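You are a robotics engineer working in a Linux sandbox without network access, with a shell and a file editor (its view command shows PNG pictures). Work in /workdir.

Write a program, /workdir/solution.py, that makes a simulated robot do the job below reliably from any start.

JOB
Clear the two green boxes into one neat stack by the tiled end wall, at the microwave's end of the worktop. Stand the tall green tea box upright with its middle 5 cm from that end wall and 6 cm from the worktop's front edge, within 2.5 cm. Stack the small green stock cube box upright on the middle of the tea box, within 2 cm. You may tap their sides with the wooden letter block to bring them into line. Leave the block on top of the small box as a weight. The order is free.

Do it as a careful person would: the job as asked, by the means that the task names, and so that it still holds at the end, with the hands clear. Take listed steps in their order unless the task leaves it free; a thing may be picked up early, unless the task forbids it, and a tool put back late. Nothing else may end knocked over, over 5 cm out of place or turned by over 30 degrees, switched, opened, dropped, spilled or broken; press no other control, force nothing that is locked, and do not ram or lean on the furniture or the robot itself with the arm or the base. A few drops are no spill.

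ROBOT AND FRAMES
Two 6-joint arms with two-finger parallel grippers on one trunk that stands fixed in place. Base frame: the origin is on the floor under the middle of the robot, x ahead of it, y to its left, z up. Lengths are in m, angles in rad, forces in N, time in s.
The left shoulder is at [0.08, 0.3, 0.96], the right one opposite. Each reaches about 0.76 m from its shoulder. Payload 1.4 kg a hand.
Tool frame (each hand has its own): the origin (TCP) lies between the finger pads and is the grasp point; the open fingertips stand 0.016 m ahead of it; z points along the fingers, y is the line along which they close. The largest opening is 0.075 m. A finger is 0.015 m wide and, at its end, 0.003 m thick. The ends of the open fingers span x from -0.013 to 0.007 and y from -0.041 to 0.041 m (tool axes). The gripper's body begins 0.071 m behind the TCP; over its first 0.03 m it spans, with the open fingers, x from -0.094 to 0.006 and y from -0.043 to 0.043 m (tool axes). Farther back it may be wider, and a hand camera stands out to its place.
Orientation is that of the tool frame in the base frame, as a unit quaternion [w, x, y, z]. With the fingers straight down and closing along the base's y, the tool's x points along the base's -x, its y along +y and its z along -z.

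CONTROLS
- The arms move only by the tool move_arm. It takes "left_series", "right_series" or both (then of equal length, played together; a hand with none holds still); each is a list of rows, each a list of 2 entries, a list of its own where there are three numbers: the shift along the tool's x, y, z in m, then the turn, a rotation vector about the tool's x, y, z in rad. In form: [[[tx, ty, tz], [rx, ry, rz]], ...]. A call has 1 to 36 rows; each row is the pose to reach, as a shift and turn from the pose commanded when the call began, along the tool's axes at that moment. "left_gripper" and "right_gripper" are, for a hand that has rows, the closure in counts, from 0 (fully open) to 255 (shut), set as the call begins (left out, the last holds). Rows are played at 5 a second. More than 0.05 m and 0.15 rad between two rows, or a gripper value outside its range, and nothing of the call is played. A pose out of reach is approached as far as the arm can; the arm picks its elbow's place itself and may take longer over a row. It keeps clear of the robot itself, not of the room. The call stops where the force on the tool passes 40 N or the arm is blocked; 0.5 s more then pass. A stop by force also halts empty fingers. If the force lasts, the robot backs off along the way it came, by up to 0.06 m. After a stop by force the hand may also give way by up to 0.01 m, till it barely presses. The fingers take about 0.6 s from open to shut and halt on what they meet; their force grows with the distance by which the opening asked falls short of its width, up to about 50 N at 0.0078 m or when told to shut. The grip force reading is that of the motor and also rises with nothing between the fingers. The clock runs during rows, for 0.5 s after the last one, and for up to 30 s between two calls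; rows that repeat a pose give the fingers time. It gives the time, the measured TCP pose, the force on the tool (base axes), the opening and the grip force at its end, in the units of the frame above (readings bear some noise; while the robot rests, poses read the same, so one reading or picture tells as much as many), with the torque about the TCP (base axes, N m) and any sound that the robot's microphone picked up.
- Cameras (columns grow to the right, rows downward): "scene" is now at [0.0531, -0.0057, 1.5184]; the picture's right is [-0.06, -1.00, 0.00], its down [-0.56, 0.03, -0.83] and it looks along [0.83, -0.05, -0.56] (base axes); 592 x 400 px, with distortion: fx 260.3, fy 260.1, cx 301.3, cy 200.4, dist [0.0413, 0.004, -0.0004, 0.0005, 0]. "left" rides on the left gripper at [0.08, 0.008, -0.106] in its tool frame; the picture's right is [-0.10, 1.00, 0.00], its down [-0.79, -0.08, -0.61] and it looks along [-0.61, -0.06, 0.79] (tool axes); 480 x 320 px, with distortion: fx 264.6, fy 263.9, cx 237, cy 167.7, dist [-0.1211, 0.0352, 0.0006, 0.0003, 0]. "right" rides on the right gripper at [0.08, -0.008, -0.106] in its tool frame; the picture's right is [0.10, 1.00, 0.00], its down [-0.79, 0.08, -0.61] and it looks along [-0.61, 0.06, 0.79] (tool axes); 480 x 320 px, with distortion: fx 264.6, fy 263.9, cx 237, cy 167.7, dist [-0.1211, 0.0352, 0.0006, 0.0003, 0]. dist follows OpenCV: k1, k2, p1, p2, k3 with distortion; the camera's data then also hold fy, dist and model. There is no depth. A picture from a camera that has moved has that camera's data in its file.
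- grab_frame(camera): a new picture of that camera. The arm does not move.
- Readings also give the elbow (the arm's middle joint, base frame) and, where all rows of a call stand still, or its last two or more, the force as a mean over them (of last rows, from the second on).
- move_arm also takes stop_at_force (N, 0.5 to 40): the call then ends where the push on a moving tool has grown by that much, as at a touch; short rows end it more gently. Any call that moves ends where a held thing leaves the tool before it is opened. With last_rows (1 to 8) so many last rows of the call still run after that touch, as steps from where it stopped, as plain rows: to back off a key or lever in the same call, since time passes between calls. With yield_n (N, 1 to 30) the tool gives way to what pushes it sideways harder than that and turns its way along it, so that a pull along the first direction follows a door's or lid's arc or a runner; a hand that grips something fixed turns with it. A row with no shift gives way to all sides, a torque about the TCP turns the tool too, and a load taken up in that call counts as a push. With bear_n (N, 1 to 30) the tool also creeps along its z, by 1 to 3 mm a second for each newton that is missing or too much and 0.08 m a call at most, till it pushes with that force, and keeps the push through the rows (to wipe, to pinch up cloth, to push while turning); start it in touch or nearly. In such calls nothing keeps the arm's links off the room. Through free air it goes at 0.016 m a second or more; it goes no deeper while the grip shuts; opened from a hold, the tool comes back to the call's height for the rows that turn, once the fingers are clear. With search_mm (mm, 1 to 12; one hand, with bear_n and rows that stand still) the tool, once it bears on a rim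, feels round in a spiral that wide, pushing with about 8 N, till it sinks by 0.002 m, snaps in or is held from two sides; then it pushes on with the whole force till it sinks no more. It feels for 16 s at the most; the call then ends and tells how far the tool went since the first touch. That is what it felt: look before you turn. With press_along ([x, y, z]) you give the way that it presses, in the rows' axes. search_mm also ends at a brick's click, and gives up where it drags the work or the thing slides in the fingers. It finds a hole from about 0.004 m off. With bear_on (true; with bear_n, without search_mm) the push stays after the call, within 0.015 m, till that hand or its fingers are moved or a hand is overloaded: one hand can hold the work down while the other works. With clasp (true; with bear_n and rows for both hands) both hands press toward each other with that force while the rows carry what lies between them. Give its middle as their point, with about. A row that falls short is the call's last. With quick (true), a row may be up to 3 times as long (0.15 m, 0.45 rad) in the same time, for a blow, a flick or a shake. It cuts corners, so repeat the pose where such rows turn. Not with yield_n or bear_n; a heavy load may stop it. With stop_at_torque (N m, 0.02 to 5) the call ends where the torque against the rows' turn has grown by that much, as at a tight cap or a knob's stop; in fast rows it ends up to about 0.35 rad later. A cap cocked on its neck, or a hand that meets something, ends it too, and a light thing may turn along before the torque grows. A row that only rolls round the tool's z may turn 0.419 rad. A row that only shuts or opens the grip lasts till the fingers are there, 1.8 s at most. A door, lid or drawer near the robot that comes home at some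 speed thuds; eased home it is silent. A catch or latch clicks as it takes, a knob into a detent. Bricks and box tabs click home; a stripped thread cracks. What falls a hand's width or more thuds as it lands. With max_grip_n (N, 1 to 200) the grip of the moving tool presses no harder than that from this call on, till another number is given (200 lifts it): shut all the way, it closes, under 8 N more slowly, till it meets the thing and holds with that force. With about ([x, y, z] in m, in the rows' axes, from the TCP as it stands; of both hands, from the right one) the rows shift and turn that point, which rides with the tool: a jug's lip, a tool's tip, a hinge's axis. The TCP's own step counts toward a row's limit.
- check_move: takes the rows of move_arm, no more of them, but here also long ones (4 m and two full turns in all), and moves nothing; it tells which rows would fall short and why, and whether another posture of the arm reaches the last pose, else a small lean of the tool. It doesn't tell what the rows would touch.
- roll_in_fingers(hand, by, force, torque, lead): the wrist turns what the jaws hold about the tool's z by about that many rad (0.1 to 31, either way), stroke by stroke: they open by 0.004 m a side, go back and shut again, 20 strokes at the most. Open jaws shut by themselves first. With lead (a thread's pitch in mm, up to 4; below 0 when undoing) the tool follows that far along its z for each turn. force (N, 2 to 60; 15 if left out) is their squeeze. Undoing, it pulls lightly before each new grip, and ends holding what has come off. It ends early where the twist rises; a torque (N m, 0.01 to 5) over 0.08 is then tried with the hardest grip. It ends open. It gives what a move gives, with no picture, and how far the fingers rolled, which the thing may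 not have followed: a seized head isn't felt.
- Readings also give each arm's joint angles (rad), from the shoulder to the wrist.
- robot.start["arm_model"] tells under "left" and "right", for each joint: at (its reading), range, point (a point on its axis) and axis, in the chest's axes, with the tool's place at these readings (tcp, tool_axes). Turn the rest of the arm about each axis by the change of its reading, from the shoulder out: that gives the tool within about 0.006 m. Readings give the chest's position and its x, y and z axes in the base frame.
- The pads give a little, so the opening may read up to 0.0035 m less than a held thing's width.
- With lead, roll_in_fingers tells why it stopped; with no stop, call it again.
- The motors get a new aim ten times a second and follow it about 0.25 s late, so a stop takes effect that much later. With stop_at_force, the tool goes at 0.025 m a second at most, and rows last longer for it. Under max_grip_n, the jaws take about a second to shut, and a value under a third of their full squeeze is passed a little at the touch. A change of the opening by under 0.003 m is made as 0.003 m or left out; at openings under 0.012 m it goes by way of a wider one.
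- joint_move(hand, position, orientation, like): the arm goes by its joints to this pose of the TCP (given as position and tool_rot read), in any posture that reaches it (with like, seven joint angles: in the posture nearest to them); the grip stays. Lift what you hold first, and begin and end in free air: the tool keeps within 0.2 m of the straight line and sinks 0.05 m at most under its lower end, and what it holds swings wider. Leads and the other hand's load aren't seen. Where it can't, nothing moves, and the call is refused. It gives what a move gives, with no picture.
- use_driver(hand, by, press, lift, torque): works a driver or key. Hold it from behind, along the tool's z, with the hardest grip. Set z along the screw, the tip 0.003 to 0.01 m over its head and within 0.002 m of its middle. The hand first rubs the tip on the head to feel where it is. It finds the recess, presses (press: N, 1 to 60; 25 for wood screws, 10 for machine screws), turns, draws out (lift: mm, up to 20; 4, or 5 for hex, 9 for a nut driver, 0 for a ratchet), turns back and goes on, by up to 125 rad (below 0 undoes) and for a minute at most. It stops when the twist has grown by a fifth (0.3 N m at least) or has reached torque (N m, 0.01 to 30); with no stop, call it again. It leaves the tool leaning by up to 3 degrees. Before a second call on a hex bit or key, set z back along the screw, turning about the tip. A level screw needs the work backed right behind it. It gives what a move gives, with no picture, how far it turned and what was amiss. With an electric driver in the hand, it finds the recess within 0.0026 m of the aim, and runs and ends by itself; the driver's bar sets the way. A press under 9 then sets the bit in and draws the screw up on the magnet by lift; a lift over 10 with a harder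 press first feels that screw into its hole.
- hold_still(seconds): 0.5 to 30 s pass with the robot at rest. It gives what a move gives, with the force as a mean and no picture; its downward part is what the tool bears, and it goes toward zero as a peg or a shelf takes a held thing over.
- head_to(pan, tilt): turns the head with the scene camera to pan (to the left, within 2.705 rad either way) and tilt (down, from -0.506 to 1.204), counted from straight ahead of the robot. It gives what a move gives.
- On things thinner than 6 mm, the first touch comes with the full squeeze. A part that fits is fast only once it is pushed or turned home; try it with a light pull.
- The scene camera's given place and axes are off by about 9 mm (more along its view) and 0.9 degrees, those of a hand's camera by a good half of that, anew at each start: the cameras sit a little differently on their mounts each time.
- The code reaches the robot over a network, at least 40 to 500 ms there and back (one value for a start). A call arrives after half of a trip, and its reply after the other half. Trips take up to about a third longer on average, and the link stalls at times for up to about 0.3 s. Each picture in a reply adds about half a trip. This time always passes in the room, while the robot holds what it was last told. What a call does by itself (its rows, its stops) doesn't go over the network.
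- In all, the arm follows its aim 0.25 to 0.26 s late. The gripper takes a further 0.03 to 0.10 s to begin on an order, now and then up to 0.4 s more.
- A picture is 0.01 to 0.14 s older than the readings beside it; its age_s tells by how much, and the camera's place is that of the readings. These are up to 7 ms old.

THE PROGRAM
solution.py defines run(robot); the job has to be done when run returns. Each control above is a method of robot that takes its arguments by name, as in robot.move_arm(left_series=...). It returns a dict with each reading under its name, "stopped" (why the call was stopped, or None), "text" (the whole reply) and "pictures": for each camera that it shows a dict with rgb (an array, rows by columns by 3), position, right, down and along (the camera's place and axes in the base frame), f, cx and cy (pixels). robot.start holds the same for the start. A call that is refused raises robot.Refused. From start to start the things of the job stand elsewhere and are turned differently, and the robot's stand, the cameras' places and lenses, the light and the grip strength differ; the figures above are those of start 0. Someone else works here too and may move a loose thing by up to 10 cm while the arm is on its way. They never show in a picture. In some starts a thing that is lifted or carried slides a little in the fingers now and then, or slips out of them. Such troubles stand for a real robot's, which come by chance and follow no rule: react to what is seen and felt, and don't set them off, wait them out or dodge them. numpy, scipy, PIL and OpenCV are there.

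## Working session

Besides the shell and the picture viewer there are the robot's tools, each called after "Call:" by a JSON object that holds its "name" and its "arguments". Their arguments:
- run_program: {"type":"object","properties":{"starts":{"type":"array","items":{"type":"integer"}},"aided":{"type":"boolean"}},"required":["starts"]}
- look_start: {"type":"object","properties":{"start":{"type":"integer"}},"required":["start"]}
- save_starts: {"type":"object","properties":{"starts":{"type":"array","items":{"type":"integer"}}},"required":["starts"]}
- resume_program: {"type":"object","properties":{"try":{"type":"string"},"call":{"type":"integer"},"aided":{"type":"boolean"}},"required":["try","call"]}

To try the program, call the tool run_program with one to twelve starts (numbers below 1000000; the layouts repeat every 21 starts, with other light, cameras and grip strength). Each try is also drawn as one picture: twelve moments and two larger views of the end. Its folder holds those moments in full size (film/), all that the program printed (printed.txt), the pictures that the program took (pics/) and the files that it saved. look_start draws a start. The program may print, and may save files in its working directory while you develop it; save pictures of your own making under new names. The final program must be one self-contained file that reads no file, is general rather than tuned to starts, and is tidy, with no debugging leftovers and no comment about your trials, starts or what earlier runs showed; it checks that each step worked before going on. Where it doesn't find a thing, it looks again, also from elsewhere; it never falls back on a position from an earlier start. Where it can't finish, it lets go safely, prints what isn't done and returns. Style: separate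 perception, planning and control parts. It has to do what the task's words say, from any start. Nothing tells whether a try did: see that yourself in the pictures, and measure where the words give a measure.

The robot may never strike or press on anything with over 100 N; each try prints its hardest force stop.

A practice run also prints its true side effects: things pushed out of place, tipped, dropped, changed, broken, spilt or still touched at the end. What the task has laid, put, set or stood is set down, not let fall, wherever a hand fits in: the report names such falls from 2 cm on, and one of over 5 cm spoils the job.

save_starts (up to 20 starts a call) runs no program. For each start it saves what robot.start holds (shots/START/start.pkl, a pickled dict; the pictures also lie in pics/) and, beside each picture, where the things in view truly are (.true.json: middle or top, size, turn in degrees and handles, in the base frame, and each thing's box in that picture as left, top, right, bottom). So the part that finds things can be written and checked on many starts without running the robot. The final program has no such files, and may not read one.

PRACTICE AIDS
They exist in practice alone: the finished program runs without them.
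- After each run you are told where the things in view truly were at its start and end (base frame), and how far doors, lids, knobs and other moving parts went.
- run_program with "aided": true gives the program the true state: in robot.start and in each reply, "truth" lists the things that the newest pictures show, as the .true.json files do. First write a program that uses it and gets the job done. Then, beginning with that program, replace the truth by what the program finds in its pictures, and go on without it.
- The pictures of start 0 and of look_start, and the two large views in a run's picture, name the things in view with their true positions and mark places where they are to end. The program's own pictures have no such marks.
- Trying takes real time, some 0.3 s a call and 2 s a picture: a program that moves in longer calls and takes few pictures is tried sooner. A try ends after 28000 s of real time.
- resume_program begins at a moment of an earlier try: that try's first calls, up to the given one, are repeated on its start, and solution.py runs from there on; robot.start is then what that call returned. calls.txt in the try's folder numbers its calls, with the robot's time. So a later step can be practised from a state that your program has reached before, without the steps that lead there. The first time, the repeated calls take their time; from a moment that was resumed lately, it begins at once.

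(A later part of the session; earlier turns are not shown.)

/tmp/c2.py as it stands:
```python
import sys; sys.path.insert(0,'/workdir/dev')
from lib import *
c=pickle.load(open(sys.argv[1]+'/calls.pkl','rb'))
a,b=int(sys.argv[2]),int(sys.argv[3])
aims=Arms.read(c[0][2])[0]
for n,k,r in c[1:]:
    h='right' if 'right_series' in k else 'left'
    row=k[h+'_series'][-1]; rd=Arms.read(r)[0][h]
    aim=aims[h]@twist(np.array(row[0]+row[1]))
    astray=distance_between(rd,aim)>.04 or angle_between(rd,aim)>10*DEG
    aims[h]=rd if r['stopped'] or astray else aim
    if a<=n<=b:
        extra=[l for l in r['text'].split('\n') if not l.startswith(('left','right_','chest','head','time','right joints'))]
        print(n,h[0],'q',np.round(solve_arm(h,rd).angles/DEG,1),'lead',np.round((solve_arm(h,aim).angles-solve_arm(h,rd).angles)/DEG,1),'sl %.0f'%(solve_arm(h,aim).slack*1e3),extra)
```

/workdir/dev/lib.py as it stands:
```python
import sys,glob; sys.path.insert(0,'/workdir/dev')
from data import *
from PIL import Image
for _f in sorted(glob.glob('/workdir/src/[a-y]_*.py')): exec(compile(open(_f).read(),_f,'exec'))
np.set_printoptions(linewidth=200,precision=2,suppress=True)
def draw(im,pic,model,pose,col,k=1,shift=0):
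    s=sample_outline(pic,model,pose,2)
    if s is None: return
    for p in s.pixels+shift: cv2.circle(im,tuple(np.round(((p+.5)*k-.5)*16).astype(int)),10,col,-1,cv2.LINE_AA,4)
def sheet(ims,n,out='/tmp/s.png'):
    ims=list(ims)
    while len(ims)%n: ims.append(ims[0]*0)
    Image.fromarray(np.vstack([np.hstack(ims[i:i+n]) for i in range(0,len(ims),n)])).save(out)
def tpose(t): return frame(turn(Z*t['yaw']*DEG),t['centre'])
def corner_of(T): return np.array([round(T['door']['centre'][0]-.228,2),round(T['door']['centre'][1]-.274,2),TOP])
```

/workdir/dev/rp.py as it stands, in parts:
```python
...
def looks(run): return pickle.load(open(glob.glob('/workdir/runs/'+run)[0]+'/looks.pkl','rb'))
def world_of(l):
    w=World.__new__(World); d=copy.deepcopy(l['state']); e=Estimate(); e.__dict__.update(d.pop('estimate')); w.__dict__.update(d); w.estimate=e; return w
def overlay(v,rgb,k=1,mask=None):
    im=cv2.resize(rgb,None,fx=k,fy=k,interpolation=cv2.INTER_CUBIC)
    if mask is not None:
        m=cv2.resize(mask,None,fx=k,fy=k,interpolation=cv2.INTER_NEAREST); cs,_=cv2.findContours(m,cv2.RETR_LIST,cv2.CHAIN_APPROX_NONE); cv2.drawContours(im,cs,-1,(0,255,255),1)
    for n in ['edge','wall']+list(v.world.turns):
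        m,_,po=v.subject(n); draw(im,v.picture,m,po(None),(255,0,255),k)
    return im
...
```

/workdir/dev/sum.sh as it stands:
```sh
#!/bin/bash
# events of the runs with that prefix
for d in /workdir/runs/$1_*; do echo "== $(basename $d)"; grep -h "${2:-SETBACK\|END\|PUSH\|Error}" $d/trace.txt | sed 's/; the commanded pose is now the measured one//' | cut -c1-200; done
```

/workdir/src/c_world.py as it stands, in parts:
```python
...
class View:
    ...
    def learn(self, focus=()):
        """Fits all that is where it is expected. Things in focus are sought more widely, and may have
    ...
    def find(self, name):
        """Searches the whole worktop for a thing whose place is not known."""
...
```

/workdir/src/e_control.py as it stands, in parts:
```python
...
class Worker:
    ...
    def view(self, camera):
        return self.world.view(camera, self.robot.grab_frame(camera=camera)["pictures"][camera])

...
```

Call:
{"name": "run_program", "arguments": {"starts": [5,17,1,7,8,9,10,11], "aided": true}}

```text
start 5: the program ran to its end; ended at 391 s after 235 calls; force stops 0; side effects: none; picture: runs/012_start5/film.png
truly, at the start (base frame, m): box of peppermint tea middle [0.658, 0.073, 0.975], turned 98.0 degrees; worktop over the washer top [0.831, 0.154, 0.91], turned -180.0 degrees; box of stock cubes middle [0.567, -0.33, 0.94], turned -180.0 degrees; letter block a middle [0.626, -0.095, 0.93], turned -164.0 degrees; washing machine power button middle [0.478, 0.314, 0.787], slid to -0.0 (shut 0.0, open 0.003); washing machine start button middle [0.478, 0.279, 0.745], slid to -0.0 (shut 0.0, open 0.003); washing machine programme dial middle [0.471, 0.521, 0.765], turned to 0.0 degrees (shut 0.0, open 240.0); stop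 button middle [0.732, -0.459, 0.953], slid to -0.0 (shut 0.0, open 0.002); door middle [0.748, -0.266, 1.043], turned to 0.0 degrees (shut 0.0, open 100.0); start button middle [0.732, -0.503, 0.953], slid to -0.0 (shut 0.0, open 0.002); time dial middle [0.723, -0.481, 1.048], turned to 0.0 degrees (shut 0.0, open 330.0); back door thumb-turn middle [0.45, -0.71, 0.95], turned to 90.0 degrees (shut 90.0, open 0.0); back door handle middle [0.411, -0.692, 1.07], turned to -0.0 degrees (shut 0.0, open 40.0); washing machine detergent drawer middle [0.544, 0.693, 0.757], slid to 0.0 (shut 0.0, open 0.16)
truly, at the end (base frame, m): box of peppermint tea middle [0.585, -0.482, 0.975], turned 164.0 degrees; worktop over the washer top [0.831, 0.154, 0.91], turned -180.0 degrees; box of stock cubes middle [0.581, -0.48, 1.07], turned 166.0 degrees; back door handle middle [0.411, -0.692, 1.07], turned to -0.0 degrees (shut 0.0, open 40.0); back door thumb-turn middle [0.45, -0.71, 0.95], turned to 90.0 degrees (shut 90.0, open 0.0); stop button middle [0.732, -0.459, 0.953], slid to -0.0 (shut 0.0, open 0.002); time dial middle [0.723, -0.481, 1.048], turned to 0.0 degrees (shut 0.0, open 330.0); door middle [0.748, -0.266, 1.043], turned to 0.0 degrees (shut 0.0, open 100.0)
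truly, parts that move: washing machine power button slides from 0 (shut) to 3 (open) mm: -0 at the start, -0 to -0 on the way, -0 at the end; washing machine start button slides from 0 (shut) to 3 (open) mm: -0 at the start, -0 to -0 on the way, -0 at the end; washing machine programme dial turns from 0 (shut) to 240 (open) degrees: 0 at the start, 0 to 0 on the way, 0 at the end; stop button slides from 0 (shut) to 2 (open) mm: -0 at the start, -0 to -0 on the way, -0 at the end; door turns from 0 (shut) to 100 (open) degrees: 0 at the start, 0 to 0 on the way, 0 at the end; start button slides from 0 (shut) to 2 (open) mm: -0 at the start, -0 to -0 on the way, -0 at the end; time dial turns from 0 (shut) to 330 (open) degrees: 0 at the start, 0 to 0 on the way, 0 at the end; back door thumb-turn turns from 90 (shut) to 0 (open) degrees: 90 at the start, 90 to 90 on the way, 90 at the end
Setback: the letter block is not where it was
Not done: the letter block not in place.

start 17: the program ran to its end; ended at 340 s after 263 calls; force stops 0; side effects: none; picture: runs/012_start17/film.png
truly, at the start (base frame, m): box of peppermint tea middle [0.67, 0.07, 0.975], turned -99.0 degrees; worktop over the washer top [0.831, 0.154, 0.91], turned -180.0 degrees; box of stock cubes middle [0.583, -0.31, 0.94], turned -180.0 degrees; letter block a middle [0.625, -0.214, 0.93], turned 67.0 degrees; washing machine power button middle [0.478, 0.314, 0.787], slid to -0.0 (shut 0.0, open 0.003); washing machine start button middle [0.478, 0.279, 0.745], slid to -0.0 (shut 0.0, open 0.003); washing machine programme dial middle [0.471, 0.521, 0.765], turned to 0.0 degrees (shut 0.0, open 240.0); stop button middle [0.732, -0.459, 0.953], slid to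 -0.0 (shut 0.0, open 0.002); door middle [0.748, -0.266, 1.043], turned to 0.0 degrees (shut 0.0, open 100.0); start button middle [0.732, -0.503, 0.953], slid to -0.0 (shut 0.0, open 0.002); time dial middle [0.723, -0.481, 1.048], turned to 0.0 degrees (shut 0.0, open 330.0); washing machine detergent drawer middle [0.544, 0.693, 0.757], slid to 0.0 (shut 0.0, open 0.16); back door handle middle [0.411, -0.692, 1.07], turned to -0.0 degrees (shut 0.0, open 40.0)
truly, at the end (base frame, m): box of peppermint tea middle [0.586, -0.48, 0.975], turned -15.0 degrees; worktop over the washer top [0.831, 0.154, 0.91], turned -180.0 degrees; box of stock cubes middle [0.585, -0.48, 1.07], turned 165.0 degrees; letter block a middle [0.586, -0.481, 1.12], turned 77.0 degrees; washing machine power button middle [0.478, 0.314, 0.787], slid to -0.0 (shut 0.0, open 0.003); washing machine start button middle [0.478, 0.279, 0.745], slid to -0.0 (shut 0.0, open 0.003); back door handle middle [0.411, -0.692, 1.07], turned to -0.0 degrees (shut 0.0, open 40.0); back door thumb-turn middle [0.45, -0.71, 0.95], turned to 90.0 degrees (shut 90.0, open 0.0); stop button middle [0.732, -0.459, 0.953], slid to -0.0 (shut 0.0, open 0.002)
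truly, parts that move: washing machine power button slides from 0 (shut) to 3 (open) mm: -0 at the start, -0 to -0 on the way, -0 at the end; washing machine start button slides from 0 (shut) to 3 (open) mm: -0 at the start, -0 to -0 on the way, -0 at the end; washing machine programme dial turns from 0 (shut) to 240 (open) degrees: 0 at the start, 0 to 0 on the way, 0 at the end; stop button slides from 0 (shut) to 2 (open) mm: -0 at the start, -0 to -0 on the way, -0 at the end; door turns from 0 (shut) to 100 (open) degrees: 0 at the start, 0 to 0 on the way, 0 at the end; start button slides from 0 (shut) to 2 (open) mm: -0 at the start, -0 to -0 on the way, -0 at the end; time dial turns from 0 (shut) to 330 (open) degrees: 0 at the start, 0 to 0 on the way, 0 at the end; washing machine detergent drawer slides from 0 (shut) to 160 (open) mm: 0 at the start, 0 to 0 on the way, 0 at the end
Setback: the stock cube box is not where it was
Done: the stack stands, with the block on top.

start 1: the program ran to its end; ended at 256 s after 201 calls; force stops 1, the hardest at 51 N; side effects: none; picture: runs/012_start1/film.png
truly, at the start (base frame, m): box of peppermint tea middle [0.651, 0.034, 0.975], turned -175.0 degrees; worktop over the washer top [0.831, 0.154, 0.91], turned -180.0 degrees; box of stock cubes middle [0.582, -0.416, 0.94], turned -180.0 degrees; letter block a middle [0.583, -0.169, 0.93], turned 61.0 degrees; washing machine power button middle [0.478, 0.314, 0.787], slid to -0.0 (shut 0.0, open 0.003); washing machine start button middle [0.478, 0.279, 0.745], slid to -0.0 (shut 0.0, open 0.003); washing machine programme dial middle [0.471, 0.521, 0.765], turned to 0.0 degrees (shut 0.0, open 240.0); stop button middle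 [0.732, -0.459, 0.953], slid to -0.0 (shut 0.0, open 0.002); door middle [0.748, -0.266, 1.043], turned to 0.0 degrees (shut 0.0, open 100.0); start button middle [0.732, -0.503, 0.953], slid to -0.0 (shut 0.0, open 0.002); time dial middle [0.723, -0.481, 1.048], turned to 0.0 degrees (shut 0.0, open 330.0); back door thumb-turn middle [0.45, -0.71, 0.95], turned to 90.0 degrees (shut 90.0, open 0.0); back door handle middle [0.411, -0.692, 1.07], turned to -0.0 degrees (shut 0.0, open 40.0)
truly, at the end (base frame, m): box of peppermint tea middle [0.585, -0.482, 0.975], turned 165.0 degrees; worktop over the washer top [0.831, 0.154, 0.91], turned -180.0 degrees; box of stock cubes middle [0.582, -0.486, 1.07], turned 166.0 degrees; letter block a middle [0.577, -0.489, 1.12], turned 76.0 degrees; washing machine power button middle [0.478, 0.314, 0.787], slid to -0.0 (shut 0.0, open 0.003); washing machine start button middle [0.478, 0.279, 0.745], slid to -0.0 (shut 0.0, open 0.003); washing machine programme dial middle [0.471, 0.521, 0.765], turned to 0.0 degrees (shut 0.0, open 240.0); back door handle middle [0.411, -0.692, 1.07], turned to -0.0 degrees (shut 0.0, open 40.0); back door thumb-turn middle [0.45, -0.71, 0.95], turned to 90.0 degrees (shut 90.0, open 0.0); stop button middle [0.732, -0.459, 0.953], slid to -0.0 (shut 0.0, open 0.002); time dial middle [0.723, -0.481, 1.048], turned to 0.0 degrees (shut 0.0, open 330.0)
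truly, parts that move: washing machine power button slides from 0 (shut) to 3 (open) mm: -0 at the start, -0 to -0 on the way, -0 at the end; washing machine start button slides from 0 (shut) to 3 (open) mm: -0 at the start, -0 to -0 on the way, -0 at the end; washing machine programme dial turns from 0 (shut) to 240 (open) degrees: 0 at the start, 0 to 0 on the way, 0 at the end; stop button slides from 0 (shut) to 2 (open) mm: -0 at the start, -0 to -0 on the way, -0 at the end; door turns from 0 (shut) to 100 (open) degrees: 0 at the start, 0 to 0 on the way, 0 at the end; start button slides from 0 (shut) to 2 (open) mm: -0 at the start, -0 to -0 on the way, -0 at the end; time dial turns from 0 (shut) to 330 (open) degrees: 0 at the start, 0 to 0 on the way, 0 at the end; back door thumb-turn turns from 90 (shut) to 0 (open) degrees: 90 at the start, 90 to 90 on the way, 90 at the end
Setback: stopped in row 1 (right hand): the force on the tool passed its limit at 51 N (the readings are from after the stop); the commanded pose is now the measured one
Done: the stack stands, with the block on top.

start 7: the program ran to its end; ended at 517 s after 272 calls; force stops 0; side effects: none; picture: runs/012_start7/film.png
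truly, at the start (base frame, m): box of peppermint tea middle [0.637, 0.097, 0.975], turned -86.0 degrees; box of stock cubes middle [0.604, -0.274, 0.94], turned -180.0 degrees; letter block a middle [0.602, -0.111, 0.93], turned 2.0 degrees; washing machine power button middle [0.478, 0.314, 0.787], slid to -0.0 (shut 0.0, open 0.003); washing machine start button middle [0.478, 0.279, 0.745], slid to -0.0 (shut 0.0, open 0.003); washing machine programme dial middle [0.471, 0.521, 0.765], turned to 0.0 degrees (shut 0.0, open 240.0); stop button middle [0.732, -0.459, 0.953], slid to -0.0 (shut 0.0, open 0.002); door middle [0.748, -0.266, 1.043], turned to 0.0 degrees (shut 0.0, open 100.0); start button middle [0.732, -0.503, 0.953], slid to -0.0 (shut 0.0, open 0.002); time dial middle [0.723, -0.481, 1.048], turned to 0.0 degrees (shut 0.0, open 330.0); washing machine detergent drawer middle [0.544, 0.693, 0.757], slid to 0.0 (shut 0.0, open 0.16); back door handle middle [0.411, -0.692, 1.07], turned to -0.0 degrees (shut 0.0, open 40.0)
truly, at the end (base frame, m): box of peppermint tea middle [0.637, 0.097, 0.975], turned -86.0 degrees; worktop over the washer top [0.831, 0.154, 0.91], turned -180.0 degrees; box of stock cubes middle [0.688, -0.298, 0.94], turned 180.0 degrees; letter block a middle [0.679, -0.179, 0.93], turned 1.0 degrees; washing machine power button middle [0.478, 0.314, 0.787], slid to -0.0 (shut 0.0, open 0.003); washing machine start button middle [0.478, 0.279, 0.745], slid to -0.0 (shut 0.0, open 0.003); back door handle middle [0.411, -0.692, 1.07], turned to -0.0 degrees (shut 0.0, open 40.0); back door thumb-turn middle [0.45, -0.71, 0.95], turned to 90.0 degrees (shut 90.0, open 0.0)
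truly, parts that move: washing machine power button slides from 0 (shut) to 3 (open) mm: -0 at the start, -0 to -0 on the way, -0 at the end; washing machine start button slides from 0 (shut) to 3 (open) mm: -0 at the start, -0 to -0 on the way, -0 at the end; washing machine programme dial turns from 0 (shut) to 240 (open) degrees: 0 at the start, 0 to 0 on the way, 0 at the end; stop button slides from 0 (shut) to 2 (open) mm: -0 at the start, -0 to -0 on the way, -0 at the end; door turns from 0 (shut) to 100 (open) degrees: 0 at the start, 0 to 0 on the way, 0 at the end; start button slides from 0 (shut) to 2 (open) mm: -0 at the start, -0 to -0 on the way, -0 at the end; time dial turns from 0 (shut) to 330 (open) degrees: 0 at the start, 0 to 0 on the way, 0 at the end; washing machine detergent drawer slides from 0 (shut) to 160 (open) mm: 0 at the start, 0 to 0 on the way, 0 at the end
Setback: the tea box has moved
Setback: the tea box has moved
Setback: the tea box has moved
Setback: the tea box has moved
Setback: the tea box has moved
Setback: the tea box has moved
Setback: the tea box has moved
Setback: the tea box has moved
Setback: the tea box has moved
Setback: the tea box has moved
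Setback: the tea box has moved
Setback: the tea box has moved
Setback: the tea box has moved
Setback: the tea box has moved
Setback: the tea box has moved
Setback: the tea box has moved
Setback: the tea box has moved
Setback: the tea box has moved
Setback: the tea box has moved
Setback: the tea box has moved
Setback: the tea box has moved
Setback: the tea box has moved
Setback: the tea box has moved
Setback: the tea box has moved
Setback: the tea box has moved
Setback: the tea box has moved
Setback: the tea box has moved
Setback: the tea box has moved
Not done: the tea box, the stock cube box, the letter block not in place.

start 8: the program ran to its end; ended at 336 s after 235 calls; force stops 0; side effects: none; picture: runs/012_start8/film.png
truly, at the start (base frame, m): box of peppermint tea middle [0.617, 0.03, 0.975], turned 89.0 degrees; worktop over the washer top [0.831, 0.154, 0.91], turned -180.0 degrees; box of stock cubes middle [0.654, -0.196, 0.94], turned -180.0 degrees; letter block a middle [0.586, -0.068, 0.93], turned 99.0 degrees; washing machine power button middle [0.478, 0.314, 0.787], slid to -0.0 (shut 0.0, open 0.003); washing machine start button middle [0.478, 0.279, 0.745], slid to -0.0 (shut 0.0, open 0.003); washing machine programme dial middle [0.471, 0.521, 0.765], turned to 0.0 degrees (shut 0.0, open 240.0); stop button middle [0.732, -0.459, 0.953], slid to -0.0 (shut 0.0, open 0.002); door middle [0.748, -0.266, 1.043], turned to 0.0 degrees (shut 0.0, open 100.0); start button middle [0.732, -0.503, 0.953], slid to -0.0 (shut 0.0, open 0.002); time dial middle [0.723, -0.481, 1.048], turned to 0.0 degrees (shut 0.0, open 330.0); back door handle middle [0.411, -0.692, 1.07], turned to -0.0 degrees (shut 0.0,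 open 40.0); washing machine detergent drawer middle [0.544, 0.693, 0.757], slid to 0.0 (shut 0.0, open 0.16)
truly, at the end (base frame, m): box of peppermint tea middle [0.584, -0.484, 0.975], turned 165.0 degrees; worktop over the washer top [0.831, 0.154, 0.91], turned -180.0 degrees; box of stock cubes middle [0.58, -0.485, 1.07], turned 167.0 degrees; letter block a middle [0.573, -0.485, 1.12], turned 79.0 degrees; washing machine power button middle [0.478, 0.314, 0.787], slid to -0.0 (shut 0.0, open 0.003); washing machine start button middle [0.478, 0.279, 0.745], slid to -0.0 (shut 0.0, open 0.003); back door handle middle [0.411, -0.692, 1.07], turned to -0.0 degrees (shut 0.0, open 40.0); back door thumb-turn middle [0.45, -0.71, 0.95], turned to 90.0 degrees (shut 90.0, open 0.0); stop button middle [0.732, -0.459, 0.953], slid to -0.0 (shut 0.0, open 0.002); time dial middle [0.723, -0.481, 1.048], turned to 0.0 degrees (shut 0.0, open 330.0)
truly, parts that move: washing machine power button slides from 0 (shut) to 3 (open) mm: -0 at the start, -0 to -0 on the way, -0 at the end; washing machine start button slides from 0 (shut) to 3 (open) mm: -0 at the start, -0 to -0 on the way, -0 at the end; washing machine programme dial turns from 0 (shut) to 240 (open) degrees: 0 at the start, 0 to 0 on the way, 0 at the end; stop button slides from 0 (shut) to 2 (open) mm: -0 at the start, -0 to -0 on the way, -0 at the end; door turns from 0 (shut) to 100 (open) degrees: 0 at the start, 0 to 0 on the way, 0 at the end; start button slides from 0 (shut) to 2 (open) mm: -0 at the start, -0 to -0 on the way, -0 at the end; time dial turns from 0 (shut) to 330 (open) degrees: 0 at the start, 0 to 0 on the way, 0 at the end; back door handle turns from 0 (shut)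 to 40 (open) degrees: -0 at the start, -0 to -0 on the way, -0 at the end
Done: the stack stands, with the block on top.

start 9: the program ran to its end; ended at 257 s after 212 calls; force stops 0; side effects: none; picture: runs/012_start9/film.png
truly, at the start (base frame, m): box of peppermint tea middle [0.597, 0.092, 0.975], turned -180.0 degrees; box of stock cubes middle [0.543, -0.285, 0.94], turned -180.0 degrees; letter block a middle [0.553, -0.14, 0.93], turned 116.0 degrees; washing machine power button middle [0.428, 0.314, 0.787], slid to -0.0 (shut 0.0, open 0.003); washing machine start button middle [0.428, 0.279, 0.745], slid to -0.0 (shut 0.0, open 0.003); washing machine programme dial middle [0.421, 0.521, 0.765], turned to 0.0 degrees (shut 0.0, open 240.0); stop button middle [0.682, -0.459, 0.953], slid to -0.0 (shut 0.0, open 0.002); door middle [0.698, -0.266, 1.043], turned to 0.0 degrees (shut 0.0, open 100.0); start button middle [0.682, -0.503, 0.953], slid to -0.0 (shut 0.0, open 0.002); time dial middle [0.673, -0.481, 1.048], turned to 0.0 degrees (shut 0.0, open 330.0); back door thumb-turn middle [0.4, -0.71, 0.95], turned to 90.0 degrees (shut 90.0, open 0.0); washing machine detergent drawer middle [0.494, 0.693, 0.757], slid to 0.0 (shut 0.0, open 0.16); back door handle middle [0.361, -0.692, 1.07], turned to -0.0 degrees (shut 0.0, open 40.0)
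truly, at the end (base frame, m): box of peppermint tea middle [0.534, -0.482, 0.975], turned 165.0 degrees; worktop over the washer top [0.781, 0.154, 0.91], turned -180.0 degrees; box of stock cubes middle [0.53, -0.482, 1.07], turned 166.0 degrees; letter block a middle [0.526, -0.481, 1.12], turned 79.0 degrees; washing machine power button middle [0.428, 0.314, 0.787], slid to -0.0 (shut 0.0, open 0.003); washing machine start button middle [0.428, 0.279, 0.745], slid to -0.0 (shut 0.0, open 0.003); washing machine programme dial middle [0.421, 0.521, 0.765], turned to 0.0 degrees (shut 0.0, open 240.0); stop button middle [0.682, -0.459, 0.953], slid to -0.0 (shut 0.0, open 0.002); back door handle middle [0.361, -0.692, 1.07], turned to -0.0 degrees (shut 0.0, open 40.0); door middle [0.698, -0.266, 1.043], turned to 0.0 degrees (shut 0.0, open 100.0); back door thumb-turn middle [0.4, -0.71, 0.95], turned to 90.0 degrees (shut 90.0, open 0.0); time dial middle [0.673, -0.481, 1.048], turned to 0.0 degrees (shut 0.0, open 330.0); start button middle [0.682, -0.503, 0.953], slid to -0.0 (shut 0.0, open 0.002)
truly, parts that move: washing machine power button slides from 0 (shut) to 3 (open) mm: -0 at the start, -0 to -0 on the way, -0 at the end; washing machine start button slides from 0 (shut) to 3 (open) mm: -0 at the start, -0 to -0 on the way, -0 at the end; washing machine programme dial turns from 0 (shut) to 240 (open) degrees: 0 at the start, 0 to 0 on the way, 0 at the end; stop button slides from 0 (shut) to 2 (open) mm: -0 at the start, -0 to -0 on the way, -0 at the end; door turns from 0 (shut) to 100 (open) degrees: 0 at the start, 0 to 0 on the way, 0 at the end; start button slides from 0 (shut) to 2 (open) mm: -0 at the start, -0 to -0 on the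 way, -0 at the end; time dial turns from 0 (shut) to 330 (open) degrees: 0 at the start, 0 to 0 on the way, 0 at the end; back door thumb-turn turns from 90 (shut) to 0 (open) degrees: 90 at the start, 90 to 90 on the way, 90 at the end
Setback: the letter block has moved
Done: the stack stands, with the block on top.

start 10: the program ran to its end; ended at 426 s after 313 calls; force stops 0; side effects: none; picture: runs/012_start10/film.png
truly, at the start (base frame, m): box of peppermint tea middle [0.66, 0.018, 0.975], turned -10.0 degrees; worktop over the washer top [0.831, 0.154, 0.91], turned -180.0 degrees; box of stock cubes middle [0.635, -0.209, 0.94], turned -180.0 degrees; letter block a middle [0.625, -0.132, 0.93], turned 38.0 degrees; washing machine power button middle [0.478, 0.314, 0.787], slid to -0.0 (shut 0.0, open 0.003); washing machine start button middle [0.478, 0.279, 0.745], slid to -0.0 (shut 0.0, open 0.003); washing machine programme dial middle [0.471, 0.521, 0.765], turned to 0.0 degrees (shut 0.0, open 240.0); stop button middle [0.732, -0.459, 0.953], slid to -0.0 (shut 0.0, open 0.002); door middle [0.748, -0.266, 1.043], turned to 0.0 degrees (shut 0.0, open 100.0); start button middle [0.732, -0.503, 0.953], slid to -0.0 (shut 0.0, open 0.002); time dial middle [0.723, -0.481, 1.048], turned to 0.0 degrees (shut 0.0, open 330.0); back door thumb-turn middle [0.45, -0.71, 0.95], turned to 90.0 degrees (shut 90.0, open 0.0); back door handle middle [0.411, -0.692, 1.07], turned to -0.0 degrees (shut 0.0, open 40.0); washing machine detergent drawer middle [0.544, 0.693, 0.757], slid to 0.0 (shut 0.0, open 0.16)
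truly, at the end (base frame, m): box of peppermint tea middle [0.585, -0.477, 0.975], turned -16.0 degrees; worktop over the washer top [0.831, 0.154, 0.91], turned -180.0 degrees; box of stock cubes middle [0.578, -0.473, 1.07], turned 168.0 degrees; letter block a middle [0.57, -0.47, 1.12], turned -9.0 degrees; washing machine power button middle [0.478, 0.314, 0.787], slid to -0.0 (shut 0.0, open 0.003); washing machine start button middle [0.478, 0.279, 0.745], slid to -0.0 (shut 0.0, open 0.003); back door handle middle [0.411, -0.692, 1.07], turned to -0.0 degrees (shut 0.0, open 40.0); back door thumb-turn middle [0.45, -0.71, 0.95], turned to 90.0 degrees (shut 90.0, open 0.0); stop button middle [0.732, -0.459, 0.953], slid to -0.0 (shut 0.0, open 0.002); time dial middle [0.723, -0.481, 1.048], turned to 0.0 degrees (shut 0.0, open 330.0); door middle [0.748, -0.266, 1.043], turned to 0.0 degrees (shut 0.0, open 100.0); start button middle [0.732, -0.503, 0.953], slid to -0.0 (shut 0.0, open 0.002)
truly, parts that move: washing machine power button slides from 0 (shut) to 3 (open) mm: -0 at the start, -0 to -0 on the way, -0 at the end; washing machine start button slides from 0 (shut) to 3 (open) mm: -0 at the start, -0 to -0 on the way, -0 at the end; washing machine programme dial turns from 0 (shut) to 240 (open) degrees: 0 at the start, 0 to 0 on the way, 0 at the end; stop button slides from 0 (shut) to 2 (open) mm: -0 at the start, -0 to -0 on the way, -0 at the end; door turns from 0 (shut) to 100 (open) degrees: 0 at the start, 0 to 0 on the way, 0 at the end; start button slides from 0 (shut) to 2 (open) mm: -0 at the start, -0 to -0 on the way, -0 at the end; time dial turns from 0 (shut) to 330 (open) degrees: 0 at the start, 0 to 0 on the way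, 0 at the end; back door thumb-turn turns from 90 (shut) to 0 (open) degrees: 90 at the start, 90 to 90 on the way, 90 at the end
Setback: the letter block has slid in the fingers
Setback: the letter block has slid in the fingers
Setback: the letter block has slid in the fingers
Done: the stack stands, with the block on top.

start 11: the program ran to its end; ended at 280 s after 222 calls; force stops 0; side effects: none; picture: runs/012_start11/film.png
truly, at the start (base frame, m): box of peppermint tea middle [0.627, 0.021, 0.975], turned 170.0 degrees; worktop over the washer top [0.831, 0.154, 0.91], turned -180.0 degrees; box of stock cubes middle [0.625, -0.346, 0.94], turned -180.0 degrees; letter block a middle [0.596, -0.184, 0.93], turned -57.0 degrees; washing machine power button middle [0.478, 0.314, 0.787], slid to -0.0 (shut 0.0, open 0.003); washing machine start button middle [0.478, 0.279, 0.745], slid to -0.0 (shut 0.0, open 0.003); washing machine programme dial middle [0.471, 0.521, 0.765], turned to 0.0 degrees (shut 0.0, open 240.0); stop button middle [0.732, -0.459, 0.953], slid to -0.0 (shut 0.0, open 0.002); door middle [0.748, -0.266, 1.043], turned to 0.0 degrees (shut 0.0, open 100.0); start button middle [0.732, -0.503, 0.953], slid to -0.0 (shut 0.0, open 0.002); time dial middle [0.723, -0.481, 1.048], turned to 0.0 degrees (shut 0.0, open 330.0); back door handle middle [0.411, -0.692, 1.07], turned to -0.0 degrees (shut 0.0, open 40.0); washing machine detergent drawer middle [0.544, 0.693, 0.757], slid to 0.0 (shut 0.0, open 0.16)
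truly, at the end (base frame, m): box of peppermint tea middle [0.584, -0.481, 0.975], turned 165.0 degrees; worktop over the washer top [0.831, 0.154, 0.91], turned -180.0 degrees; box of stock cubes middle [0.581, -0.481, 1.07], turned 164.0 degrees; letter block a middle [0.576, -0.48, 1.12], turned -105.0 degrees; washing machine power button middle [0.478, 0.314, 0.787], slid to -0.0 (shut 0.0, open 0.003); washing machine start button middle [0.478, 0.279, 0.745], slid to -0.0 (shut 0.0, open 0.003); back door handle middle [0.411, -0.692, 1.07], turned to -0.0 degrees (shut 0.0, open 40.0); back door thumb-turn middle [0.45, -0.71, 0.95], turned to 90.0 degrees (shut 90.0, open 0.0); stop button middle [0.732, -0.459, 0.953], slid to -0.0 (shut 0.0, open 0.002)
truly, parts that move: washing machine power button slides from 0 (shut) to 3 (open) mm: -0 at the start, -0 to -0 on the way, -0 at the end; washing machine start button slides from 0 (shut) to 3 (open) mm: -0 at the start, -0 to -0 on the way, -0 at the end; washing machine programme dial turns from 0 (shut) to 240 (open) degrees: 0 at the start, 0 to 0 on the way, 0 at the end; stop button slides from 0 (shut) to 2 (open) mm: -0 at the start, -0 to -0 on the way, -0 at the end; door turns from 0 (shut) to 100 (open) degrees: 0 at the start, 0 to 0 on the way, 0 at the end; start button slides from 0 (shut) to 2 (open) mm: -0 at the start, -0 to -0 on the way, -0 at the end; time dial turns from 0 (shut) to 330 (open) degrees: 0 at the start, 0 to 0 on the way, 0 at the end; back door handle turns from 0 (shut) to 40 (open) degrees: -0 at the start, -0 to -0 on the way, -0 at the end
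Setback: the stock cube box is not where it was
Done: the stack stands, with the block on top.
```

```bash
cd /workdir; ./dev/sum.sh 012 'SETBACK\|PUSH' | grep -v "tea box has moved" | cut -c1-190; echo; grep -A28 -B3 "SETBACK" runs/012_start5/trace.txt | cut -c1-170; echo; grep -B8 -m1 -A3 "SETBACK" runs/012_start7/trace.txt | cut -c1-170;  echo; grep -B8 -m1 -A3 "SETBACK" runs/012_start1/trace.txt | cut -c1-170
```

```text
== 012_start1
146 186.4 SETBACK the letter block has slid in the fingers | te[585 -482 975] y165 t0 st[582 -486 1070] y166 t0 bl[599 -191 930] y91 t1
152 195.3 SETBACK stopped in row 1 (right hand): the force on the tool passed its limit at 51 N (the readings are from after the stop) | te[585 -482 975] y165 t0 st[582 -486 1070] y166 t0 bl
== 012_start10
208 283.5 SETBACK the letter block has slid in the fingers | te[585 -477 975] y-16 t0 st[578 -473 1070] y168 t0 bl[591 -147 948] y1 t0
234 320.4 SETBACK the letter block has slid in the fingers | te[585 -477 975] y-16 t0 st[578 -473 1070] y168 t0 bl[589 -149 945] y1 t0
258 353.4 SETBACK the letter block has slid in the fingers | te[585 -477 975] y-16 t0 st[578 -473 1070] y168 t0 bl[590 -149 945] y1 t0
== 012_start11
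 10  14.0 SETBACK the stock cube box is not where it was | te[627 21 975] y170 t0 st[667 -256 940] y173 t0 bl[596 -184 930] y-57 t0
== 012_start17
 11  13.7 SETBACK the stock cube box is not where it was | te[670 70 975] y-99 t0 st[568 -390 940] y177 t0 bl[625 -214 930] y67 t0
 68  86.5 PUSH tea left to [687 -18] yaw 140 | te[670 70 975] y-99 t0 st[680 -319 940] y-179 t0 bl[676 -176 930] y90 t0
 87 121.7 PUSH tea left to [702 -22] yaw 139 | te[679 25 975] y-72 t0 st[680 -319 940] y-179 t0 bl[676 -176 930] y90 t0
== 012_start5
 40  65.0 SETBACK the letter block is not where it was | te[658 73 975] y98 t0 st[690 -293 940] y-179 t0 bl[586 -152 930] y-152 t0
 50  85.8 PUSH tea left to [665 26] yaw 128 | te[658 73 975] y98 t0 st[690 -293 940] y-179 t0 bl[226 25 66] y-40 t0
== 012_start7
 76 108.6 PUSH tea left to [647 53] yaw 124 | te[637 97 975] y-86 t0 st[688 -298 940] y180 t0 bl[679 -179 930] y1 t0
 83 123.4 PUSH tea left to [646 52] yaw 124 | te[637 97 975] y-86 t0 st[688 -298 940] y180 t0 bl[679 -179 930] y1 t0
 90 137.7 PUSH tea left to [645 52] yaw 124 | te[637 97 975] y-86 t0 st[688 -298 940] y180 t0 bl[679 -179 930] y1 t0
 97 151.9 PUSH tea left to [645 52] yaw 124 | te[637 97 975] y-86 t0 st[688 -298 940] y180 t0 bl[679 -179 930] y1 t0
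104 166.5 PUSH tea left to [645 51] yaw 124 | te[637 97 975] y-86 t0 st[688 -298 940] y180 t0 bl[679 -179 930] y1 t0
111 181.0 PUSH tea left to [644 51] yaw 124 | te[637 97 975] y-86 t0 st[688 -298 940] y180 t0 bl[679 -179 930] y1 t0
118 195.3 PUSH tea left to [644 51] yaw 124 | te[637 97 975] y-86 t0 st[688 -298 940] y180 t0 bl[679 -179 930] y1 t0
125 209.5 PUSH tea left to [644 51] yaw 124 | te[637 97 975] y-86 t0 st[688 -298 940] y180 t0 bl[679 -179 930] y1 t0
132 224.2 PUSH tea left to [643 51] yaw 124 | te[637 97 975] y-86 t0 st[688 -298 940] y180 t0 bl[679 -179 930] y1 t0
139 238.6 PUSH tea left to [643 51] yaw 124 | te[637 97 975] y-86 t0 st[688 -298 940] y180 t0 bl[679 -179 930] y1 t0
146 253.2 PUSH tea left to [643 51] yaw 124 | te[637 97 975] y-86 t0 st[688 -298 940] y180 t0 bl[679 -179 930] y1 t0
153 267.8 PUSH tea left to [643 51] yaw 124 | te[637 97 975] y-86 t0 st[688 -298 940] y180 t0 bl[679 -179 930] y1 t0
160 282.9 PUSH tea left to [643 51] yaw 124 | te[637 97 975] y-86 t0 st[688 -298 940] y180 t0 bl[679 -179 930] y1 t0
167 297.3 PUSH tea left to [642 51] yaw 124 | te[637 97 975] y-86 t0 st[688 -298 940] y180 t0 bl[679 -179 930] y1 t0
174 311.8 PUSH tea left to [642 50] yaw 124 | te[637 97 975] y-86 t0 st[688 -298 940] y180 t0 bl[679 -179 930] y1 t0
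181 326.3 PUSH tea left to [642 50] yaw 124 | te[637 97 975] y-86 t0 st[688 -298 940] y180 t0 bl[679 -179 930] y1 t0
188 340.7 PUSH tea left to [642 50] yaw 124 | te[637 97 975] y-86 t0 st[688 -298 940] y180 t0 bl[679 -179 930] y1 t0
195 355.3 PUSH tea left to [641 50] yaw 124 | te[637 97 975] y-86 t0 st[688 -298 940] y180 t0 bl[679 -179 930] y1 t0
202 370.1 PUSH tea left to [641 50] yaw 124 | te[637 97 975] y-86 t0 st[688 -298 940] y180 t0 bl[679 -179 930] y1 t0
209 384.7 PUSH tea left to [641 50] yaw 124 | te[637 97 975] y-86 t0 st[688 -298 940] y180 t0 bl[679 -179 930] y1 t0
216 399.3 PUSH tea left to [641 50] yaw 124 | te[637 97 975] y-86 t0 st[688 -298 940] y180 t0 bl[679 -179 930] y1 t0
223 414.0 PUSH tea left to [641 50] yaw 124 | te[637 97 975] y-86 t0 st[688 -298 940] y180 t0 bl[679 -179 930] y1 t0
230 428.6 PUSH tea left to [641 50] yaw 125 | te[637 97 975] y-86 t0 st[688 -298 940] y180 t0 bl[679 -179 930] y1 t0
237 443.0 PUSH tea left to [641 50] yaw 124 | te[637 97 975] y-86 t0 st[688 -298 940] y180 t0 bl[679 -179 930] y1 t0
244 457.4 PUSH tea left to [640 50] yaw 124 | te[637 97 975] y-86 t0 st[688 -298 940] y180 t0 bl[679 -179 930] y1 t0
251 471.8 PUSH tea left to [640 50] yaw 124 | te[637 97 975] y-86 t0 st[688 -298 940] y180 t0 bl[679 -179 930] y1 t0
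258 486.5 PUSH tea left to [640 50] yaw 124 | te[637 97 975] y-86 t0 st[688 -298 940] y180 t0 bl[679 -179 930] y1 t0
265 501.1 PUSH tea left to [640 50] yaw 124 | te[637 97 975] y-86 t0 st[688 -298 940] y180 t0 bl[679 -179 930] y1 t0
== 012_start8
 60  87.2 PUSH tea left to [616 -13] yaw 118 | te[617 30 975] y89 t0 st[690 -300 940] y179 t0 bl[678 -173 930] y90 t0
== 012_start9
 45  54.0 SETBACK the letter block has moved | te[597 92 975] y-180 t0 st[636 -292 940] y-180 t0 bl[583 -67 930] y117 t0

 38  65.0     move r [581 -113 951] err [5 2 8] [0 -2 0] lead [-6 -2 -10] F [1 1 4]
 39  65.0   look#13 right ['block'] -> tea | cor[-0 -7] te[0 -2 -0] 0 st[2 -5 0] -0 bl[41 54 0] -10
 40  65.0   look#14 right ['block'] -> tea | cor[-0 -7] te[0 -2 -0] 0 st[2 -5 0] -0 bl[41 54 0] -10
 40  65.0 SETBACK the letter block is not where it was | te[658 73 975] y98 t0 st[690 -293 940] y-179 t0 bl[586 -152 930] y-152 t0
 40  65.0  withdraw
 41  70.3     move r [513 -136 991] err [-13 -3 -24] [-2 7 -0] lead [12 5 30] F [4 1 0]
 42  73.3     move r [310 -330 960] err [-17 -5 10] [-3 6 -0] lead [14 5 -11] F [2 1 1]
 42  73.3  survey
 43  73.3   look#15 scene ['tea', 'block', 'stock'] -> edge,stock,tea,wall | cor[-1 -7] te[-0 -3 -0] -0 st[4 -5 0] 0 bl[400 -123 864] -32
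 43  73.3   find block
 43  73.3   look#15 scene ['block'] -> edge,stock,tea,wall | cor[-1 -7] te[-0 -3 -0] -0 st[4 -5 0] 0 bl[549 -6 864] 30
 45  76.3   look#16 scene ['tea', 'stock'] -> edge,stock,tea,wall | cor[-1 -7] te[-1 -3 -0] -0 st[3 -5 0] 0
 45  76.3   find block
 47  79.2   look#17 scene ['tea', 'stock'] -> edge,stock,tea | cor[-0 -7] te[-0 -3 -0] -0 st[3 -5 0] 0
 47  79.2   find block
 47  79.2   look#17 scene ['block'] -> edge,stock,tea | cor[-0 -7] te[-0 -3 -0] -0 st[3 -5 0] 0 bl[500 -7 864] 40
 48  82.3     move r [450 -347 1010] err [-1 3 -7] [1 0 1] lead [3 0 6] F [-5 0 -3]
 49  82.3   look#18 right [] -> edge,stock,tea,wall | cor[-1 -7] te[-0 -3 -0] 0 st[3 -5 -0] 1
 49  82.3   find block
 49  82.3   look#18 right ['block'] -> block,edge,stock,tea,wall | cor[0 -6] te[0 -3 -0] 0 st[4 -4 0] 2
 50  85.8     move r [310 -330 960] err [-2 -1 -2] [-1 1 -0] lead [3 -2 3] F [3 1 2]
 50  85.8 PUSH tea left to [665 26] yaw 128 | te[658 73 975] y98 t0 st[690 -293 940] y-179 t0 bl[226 25 66] y-40 t0
 51  89.0     grip l 0 ->0.0 44.7
 52  92.0     move l [568 202 983] err [4 1 1] [0 -0 1] lead [0 -2 0] F [-6 0 -1]
 53  92.0   look#19 left ['tea'] -> tea | cor[1 -7] te[2 -3 -0] -0 st[5 -5 0] 2
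 54  94.9     move l [624 136 943] err [1 -2 4] [-0 -0 -1] lead [2 -1 -2] F [-6 1 0]
 55  96.2     move l [624 136 943] err [2 -1 4] [-0 -0 -0] lead [-2 -0 -7] F [4 -0 2]
 56  97.6     move l [624 136 943] err [-1 -1 -1] [-0 0 -0] lead [-2 0 -4] F [1 0 1]
 57  97.6   look#20 left ['tea'] -> tea | cor[2 -7] te[3 -3 -0] -0 st[7 -5 0] 2
 58  99.6     move l [625 135 943] err [1 -0 4] [0 -1 0] lead [1 3 -4] F [-8 -0 -2]
 59 101.0     move l [625 135 943] err [2 1 0] [0 0 0] lead [-0 2 -5] F [-4 -1 1]
 60 102.3     move l [625 135 943] err [1 1 -1] [0 0 0] lead [-1 1 1] F [4 -1 1]

 74 105.3   look#23 right ['block'] -> block,stock,tea | cor[6 -8] te[6 0 -0] 0 st[9 -4 0] 0 bl[9 -2 0] -1
 75 108.6     move r [310 -330 960] err [-4 -2 0] [-0 -0 0] lead [0 1 -0] F [2 1 0]
 75 108.6  survey
 76 108.6   look#24 scene ['tea', 'stock', 'block'] -> block,edge,stock,tea | cor[7 -8] te[7 0 -0] 0 st[9 -4 0] 0 bl[8 -3 0] -0
 76 108.6 PUSH tea left to [647 53] yaw 124 | te[637 97 975] y-86 t0 st[688 -298 940] y180 t0 bl[679 -179 930] y1 t0
 77 112.1     grip l 0 ->0.0 39.0
 78 114.8     move l [562 235 983] err [3 0 2] [1 -0 1] lead [1 -1 -1] F [-9 -2 -0]
 79 114.8   look#25 left ['tea'] -> block,tea | cor[7 -9] te[-25 -7 -0] -3 st[9 -4 0] 0 bl[8 -3 0] 1
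 79 114.8 SETBACK the tea box has moved | te[637 97 975] y-86 t0 st[688 -298 940] y180 t0 bl[679 -179 930] y1 t0
 79 114.8  withdraw
 80 118.7     move l [505 292 1004] err [-1 2 -3] [0 1 0] lead [-2 -0 5] F [1 -1 -0]
 81 121.3     move l [310 330 960] err [0 -2 3] [-0 -1 -1] lead [-3 -1 -3] F [2 2 2]

139 179.1     move r [678 -168 937] err [1 -2 1] [-0 -0 -0] lead [-0 1 -8] F [-3 -2 -0]
140 179.1   look#47 right ['block'] -> block | cor[-1 7] te[1 4 0] 2 st[0 5 0] 2 bl[1 8 -0] 2
141 183.3     grip r 0 ->39.6 15.8
142 184.3     move r [679 -168 953] err [-1 -1 1] [-0 0 0] lead [2 1 -2] F [-8 -2 -1] block [676 -178 947] y90 t0
143 184.3   look#48 right ['block'] -> block | cor[-1 7] te[1 4 0] 2 st[0 5 0] 2 bl*[0 9 0] 1
144 186.4     move r [591 -183 953] err [-1 1 1] [1 -0 1] lead [0 1 5] F [6 0 1] block [599 -191 930] y91 t1
145 186.4   look#49 right ['block'] ->  | cor[-1 7] te[1 4 0] 2 st[0 5 0] 2 bl*[-10 9 17] -0
146 186.4   look#50 right ['block'] ->  | cor[-1 7] te[1 4 0] 2 st[0 5 0] 2 bl*[-10 9 17] -0
146 186.4 SETBACK the letter block has slid in the fingers | te[585 -482 975] y165 t0 st[582 -486 1070] y166 t0 bl[599 -191 930] y91 t1
146 186.4  abandon
147 188.7     grip r 0 ->39.4 14.0
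147 188.7  set_down
```

```bash
cd /workdir; awk '$1>=30 && $1<=39' runs/012_start5/trace.txt | cut -c1-170; python /tmp/c2.py runs/012_start5 33 43 | cut -c1-130; cd dev; cat > /tmp/v.py <<'E'
import sys; sys.path.insert(0,'/workdir/dev')
from rp import *
ims=[]
for run,i in (('012_start5',12),('012_start5',13),('012_start5',18),('012_start7',25),('012_start1',48),('012_start1',49)):
    l=looks(run)[i]; w=world_of(l); v=w.view(l['cam'],l['data']); a=l['acts'][0]
    if run=='012_start5' and i==18: v.find('block')
    else: v.learn(a[1])
    ims.append(overlay(v,l['data']['rgb'].copy(),1))
sheet(ims,2)
E
python /tmp/v.py
```

```text
 30  50.6   look#11 scene ['tea', 'block', 'stock'] -> block,edge,stock,tea,wall | cor[2 -7] te[2 -4 -0] 0 st[4 -5 0] -1 bl[2 -4 0] 1
 30  50.6 TRANSFER block right az17 p52 to [682 -177 930] m5 | te[658 73 975] y98 t0 st[690 -293 940] y-179 t0 bl[626 -95 930] y-164 t0
 31  53.7     grip r 75 ->74.8 0.2
 32  56.7     move r [530 -130 976] err [1 1 4] [1 -1 1] lead [-0 3 -4] F [-4 -2 -1]
 33  56.7   look#12 right ['block'] -> block,edge,stock,tea | cor[-0 -7] te[-0 -3 -0] 0 st[2 -5 0] -0 bl[1 -4 0] 2
 34  59.5     move r [581 -113 951] err [4 3 14] [1 -2 0] lead [-1 3 -13] F [-5 -3 1]
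 35  60.9     move r [581 -113 951] err [6 3 10] [1 -2 -0] lead [-8 -1 -23] F [-3 -1 2]
 36  62.3     move r [581 -113 951] err [7 2 9] [1 -2 -0] lead [-14 -4 -30] F [-4 -1 4]
 37  63.7     move r [581 -113 951] err [7 3 9] [1 -3 0] lead [0 0 0] F [-1 -0 5]
 38  65.0     move r [581 -113 951] err [5 2 8] [0 -2 0] lead [-6 -2 -10] F [1 1 4]
 39  65.0   look#13 right ['block'] -> tea | cor[-0 -7] te[0 -2 -0] 0 st[2 -5 0] -0 bl[41 54 0] -10
34 r q [20.9 25.9 89.8  7.4 -1.4  3.7] lead [ 0.3  1.5 -0.4  0.7 -0.1  0.6] sl 108 []
35 r q [20.9 26.8 89.2  7.3 -1.4  3.6] lead [ 0.1  1.4  0.6  1.9 -0.1  0.5] sl 109 []
36 r q [20.8 26.8 89.3  7.  -1.4  3.7] lead [ 0.2  1.4  1.2  3.  -0.1  0.4] sl 111 []
37 r q [20.9 26.6 90.2  5.9 -1.4  3.6] lead [ 0.1  1.6  0.9  4.9 -0.   0.3] sl 113 []
38 r q [20.8 26.6 90.   6.8 -1.4  3.3] lead [-0.   0.5 -0.2  2.2  0.1  0.3] sl 110 []
41 r q [ 21.2  11.  105.1  14.2  -1.5   3.8] lead [ 0.1 -2.8  1.7 -6.8 -0.1  0.1] sl 142 ['heard: thud']
42 r q [-15.  -34.6 135.4  41.3  15.9 -20.9] lead [ -0.9  -2.1   6.6 -10.5   4.    1.9] sl 69 ['heard: thud']
```

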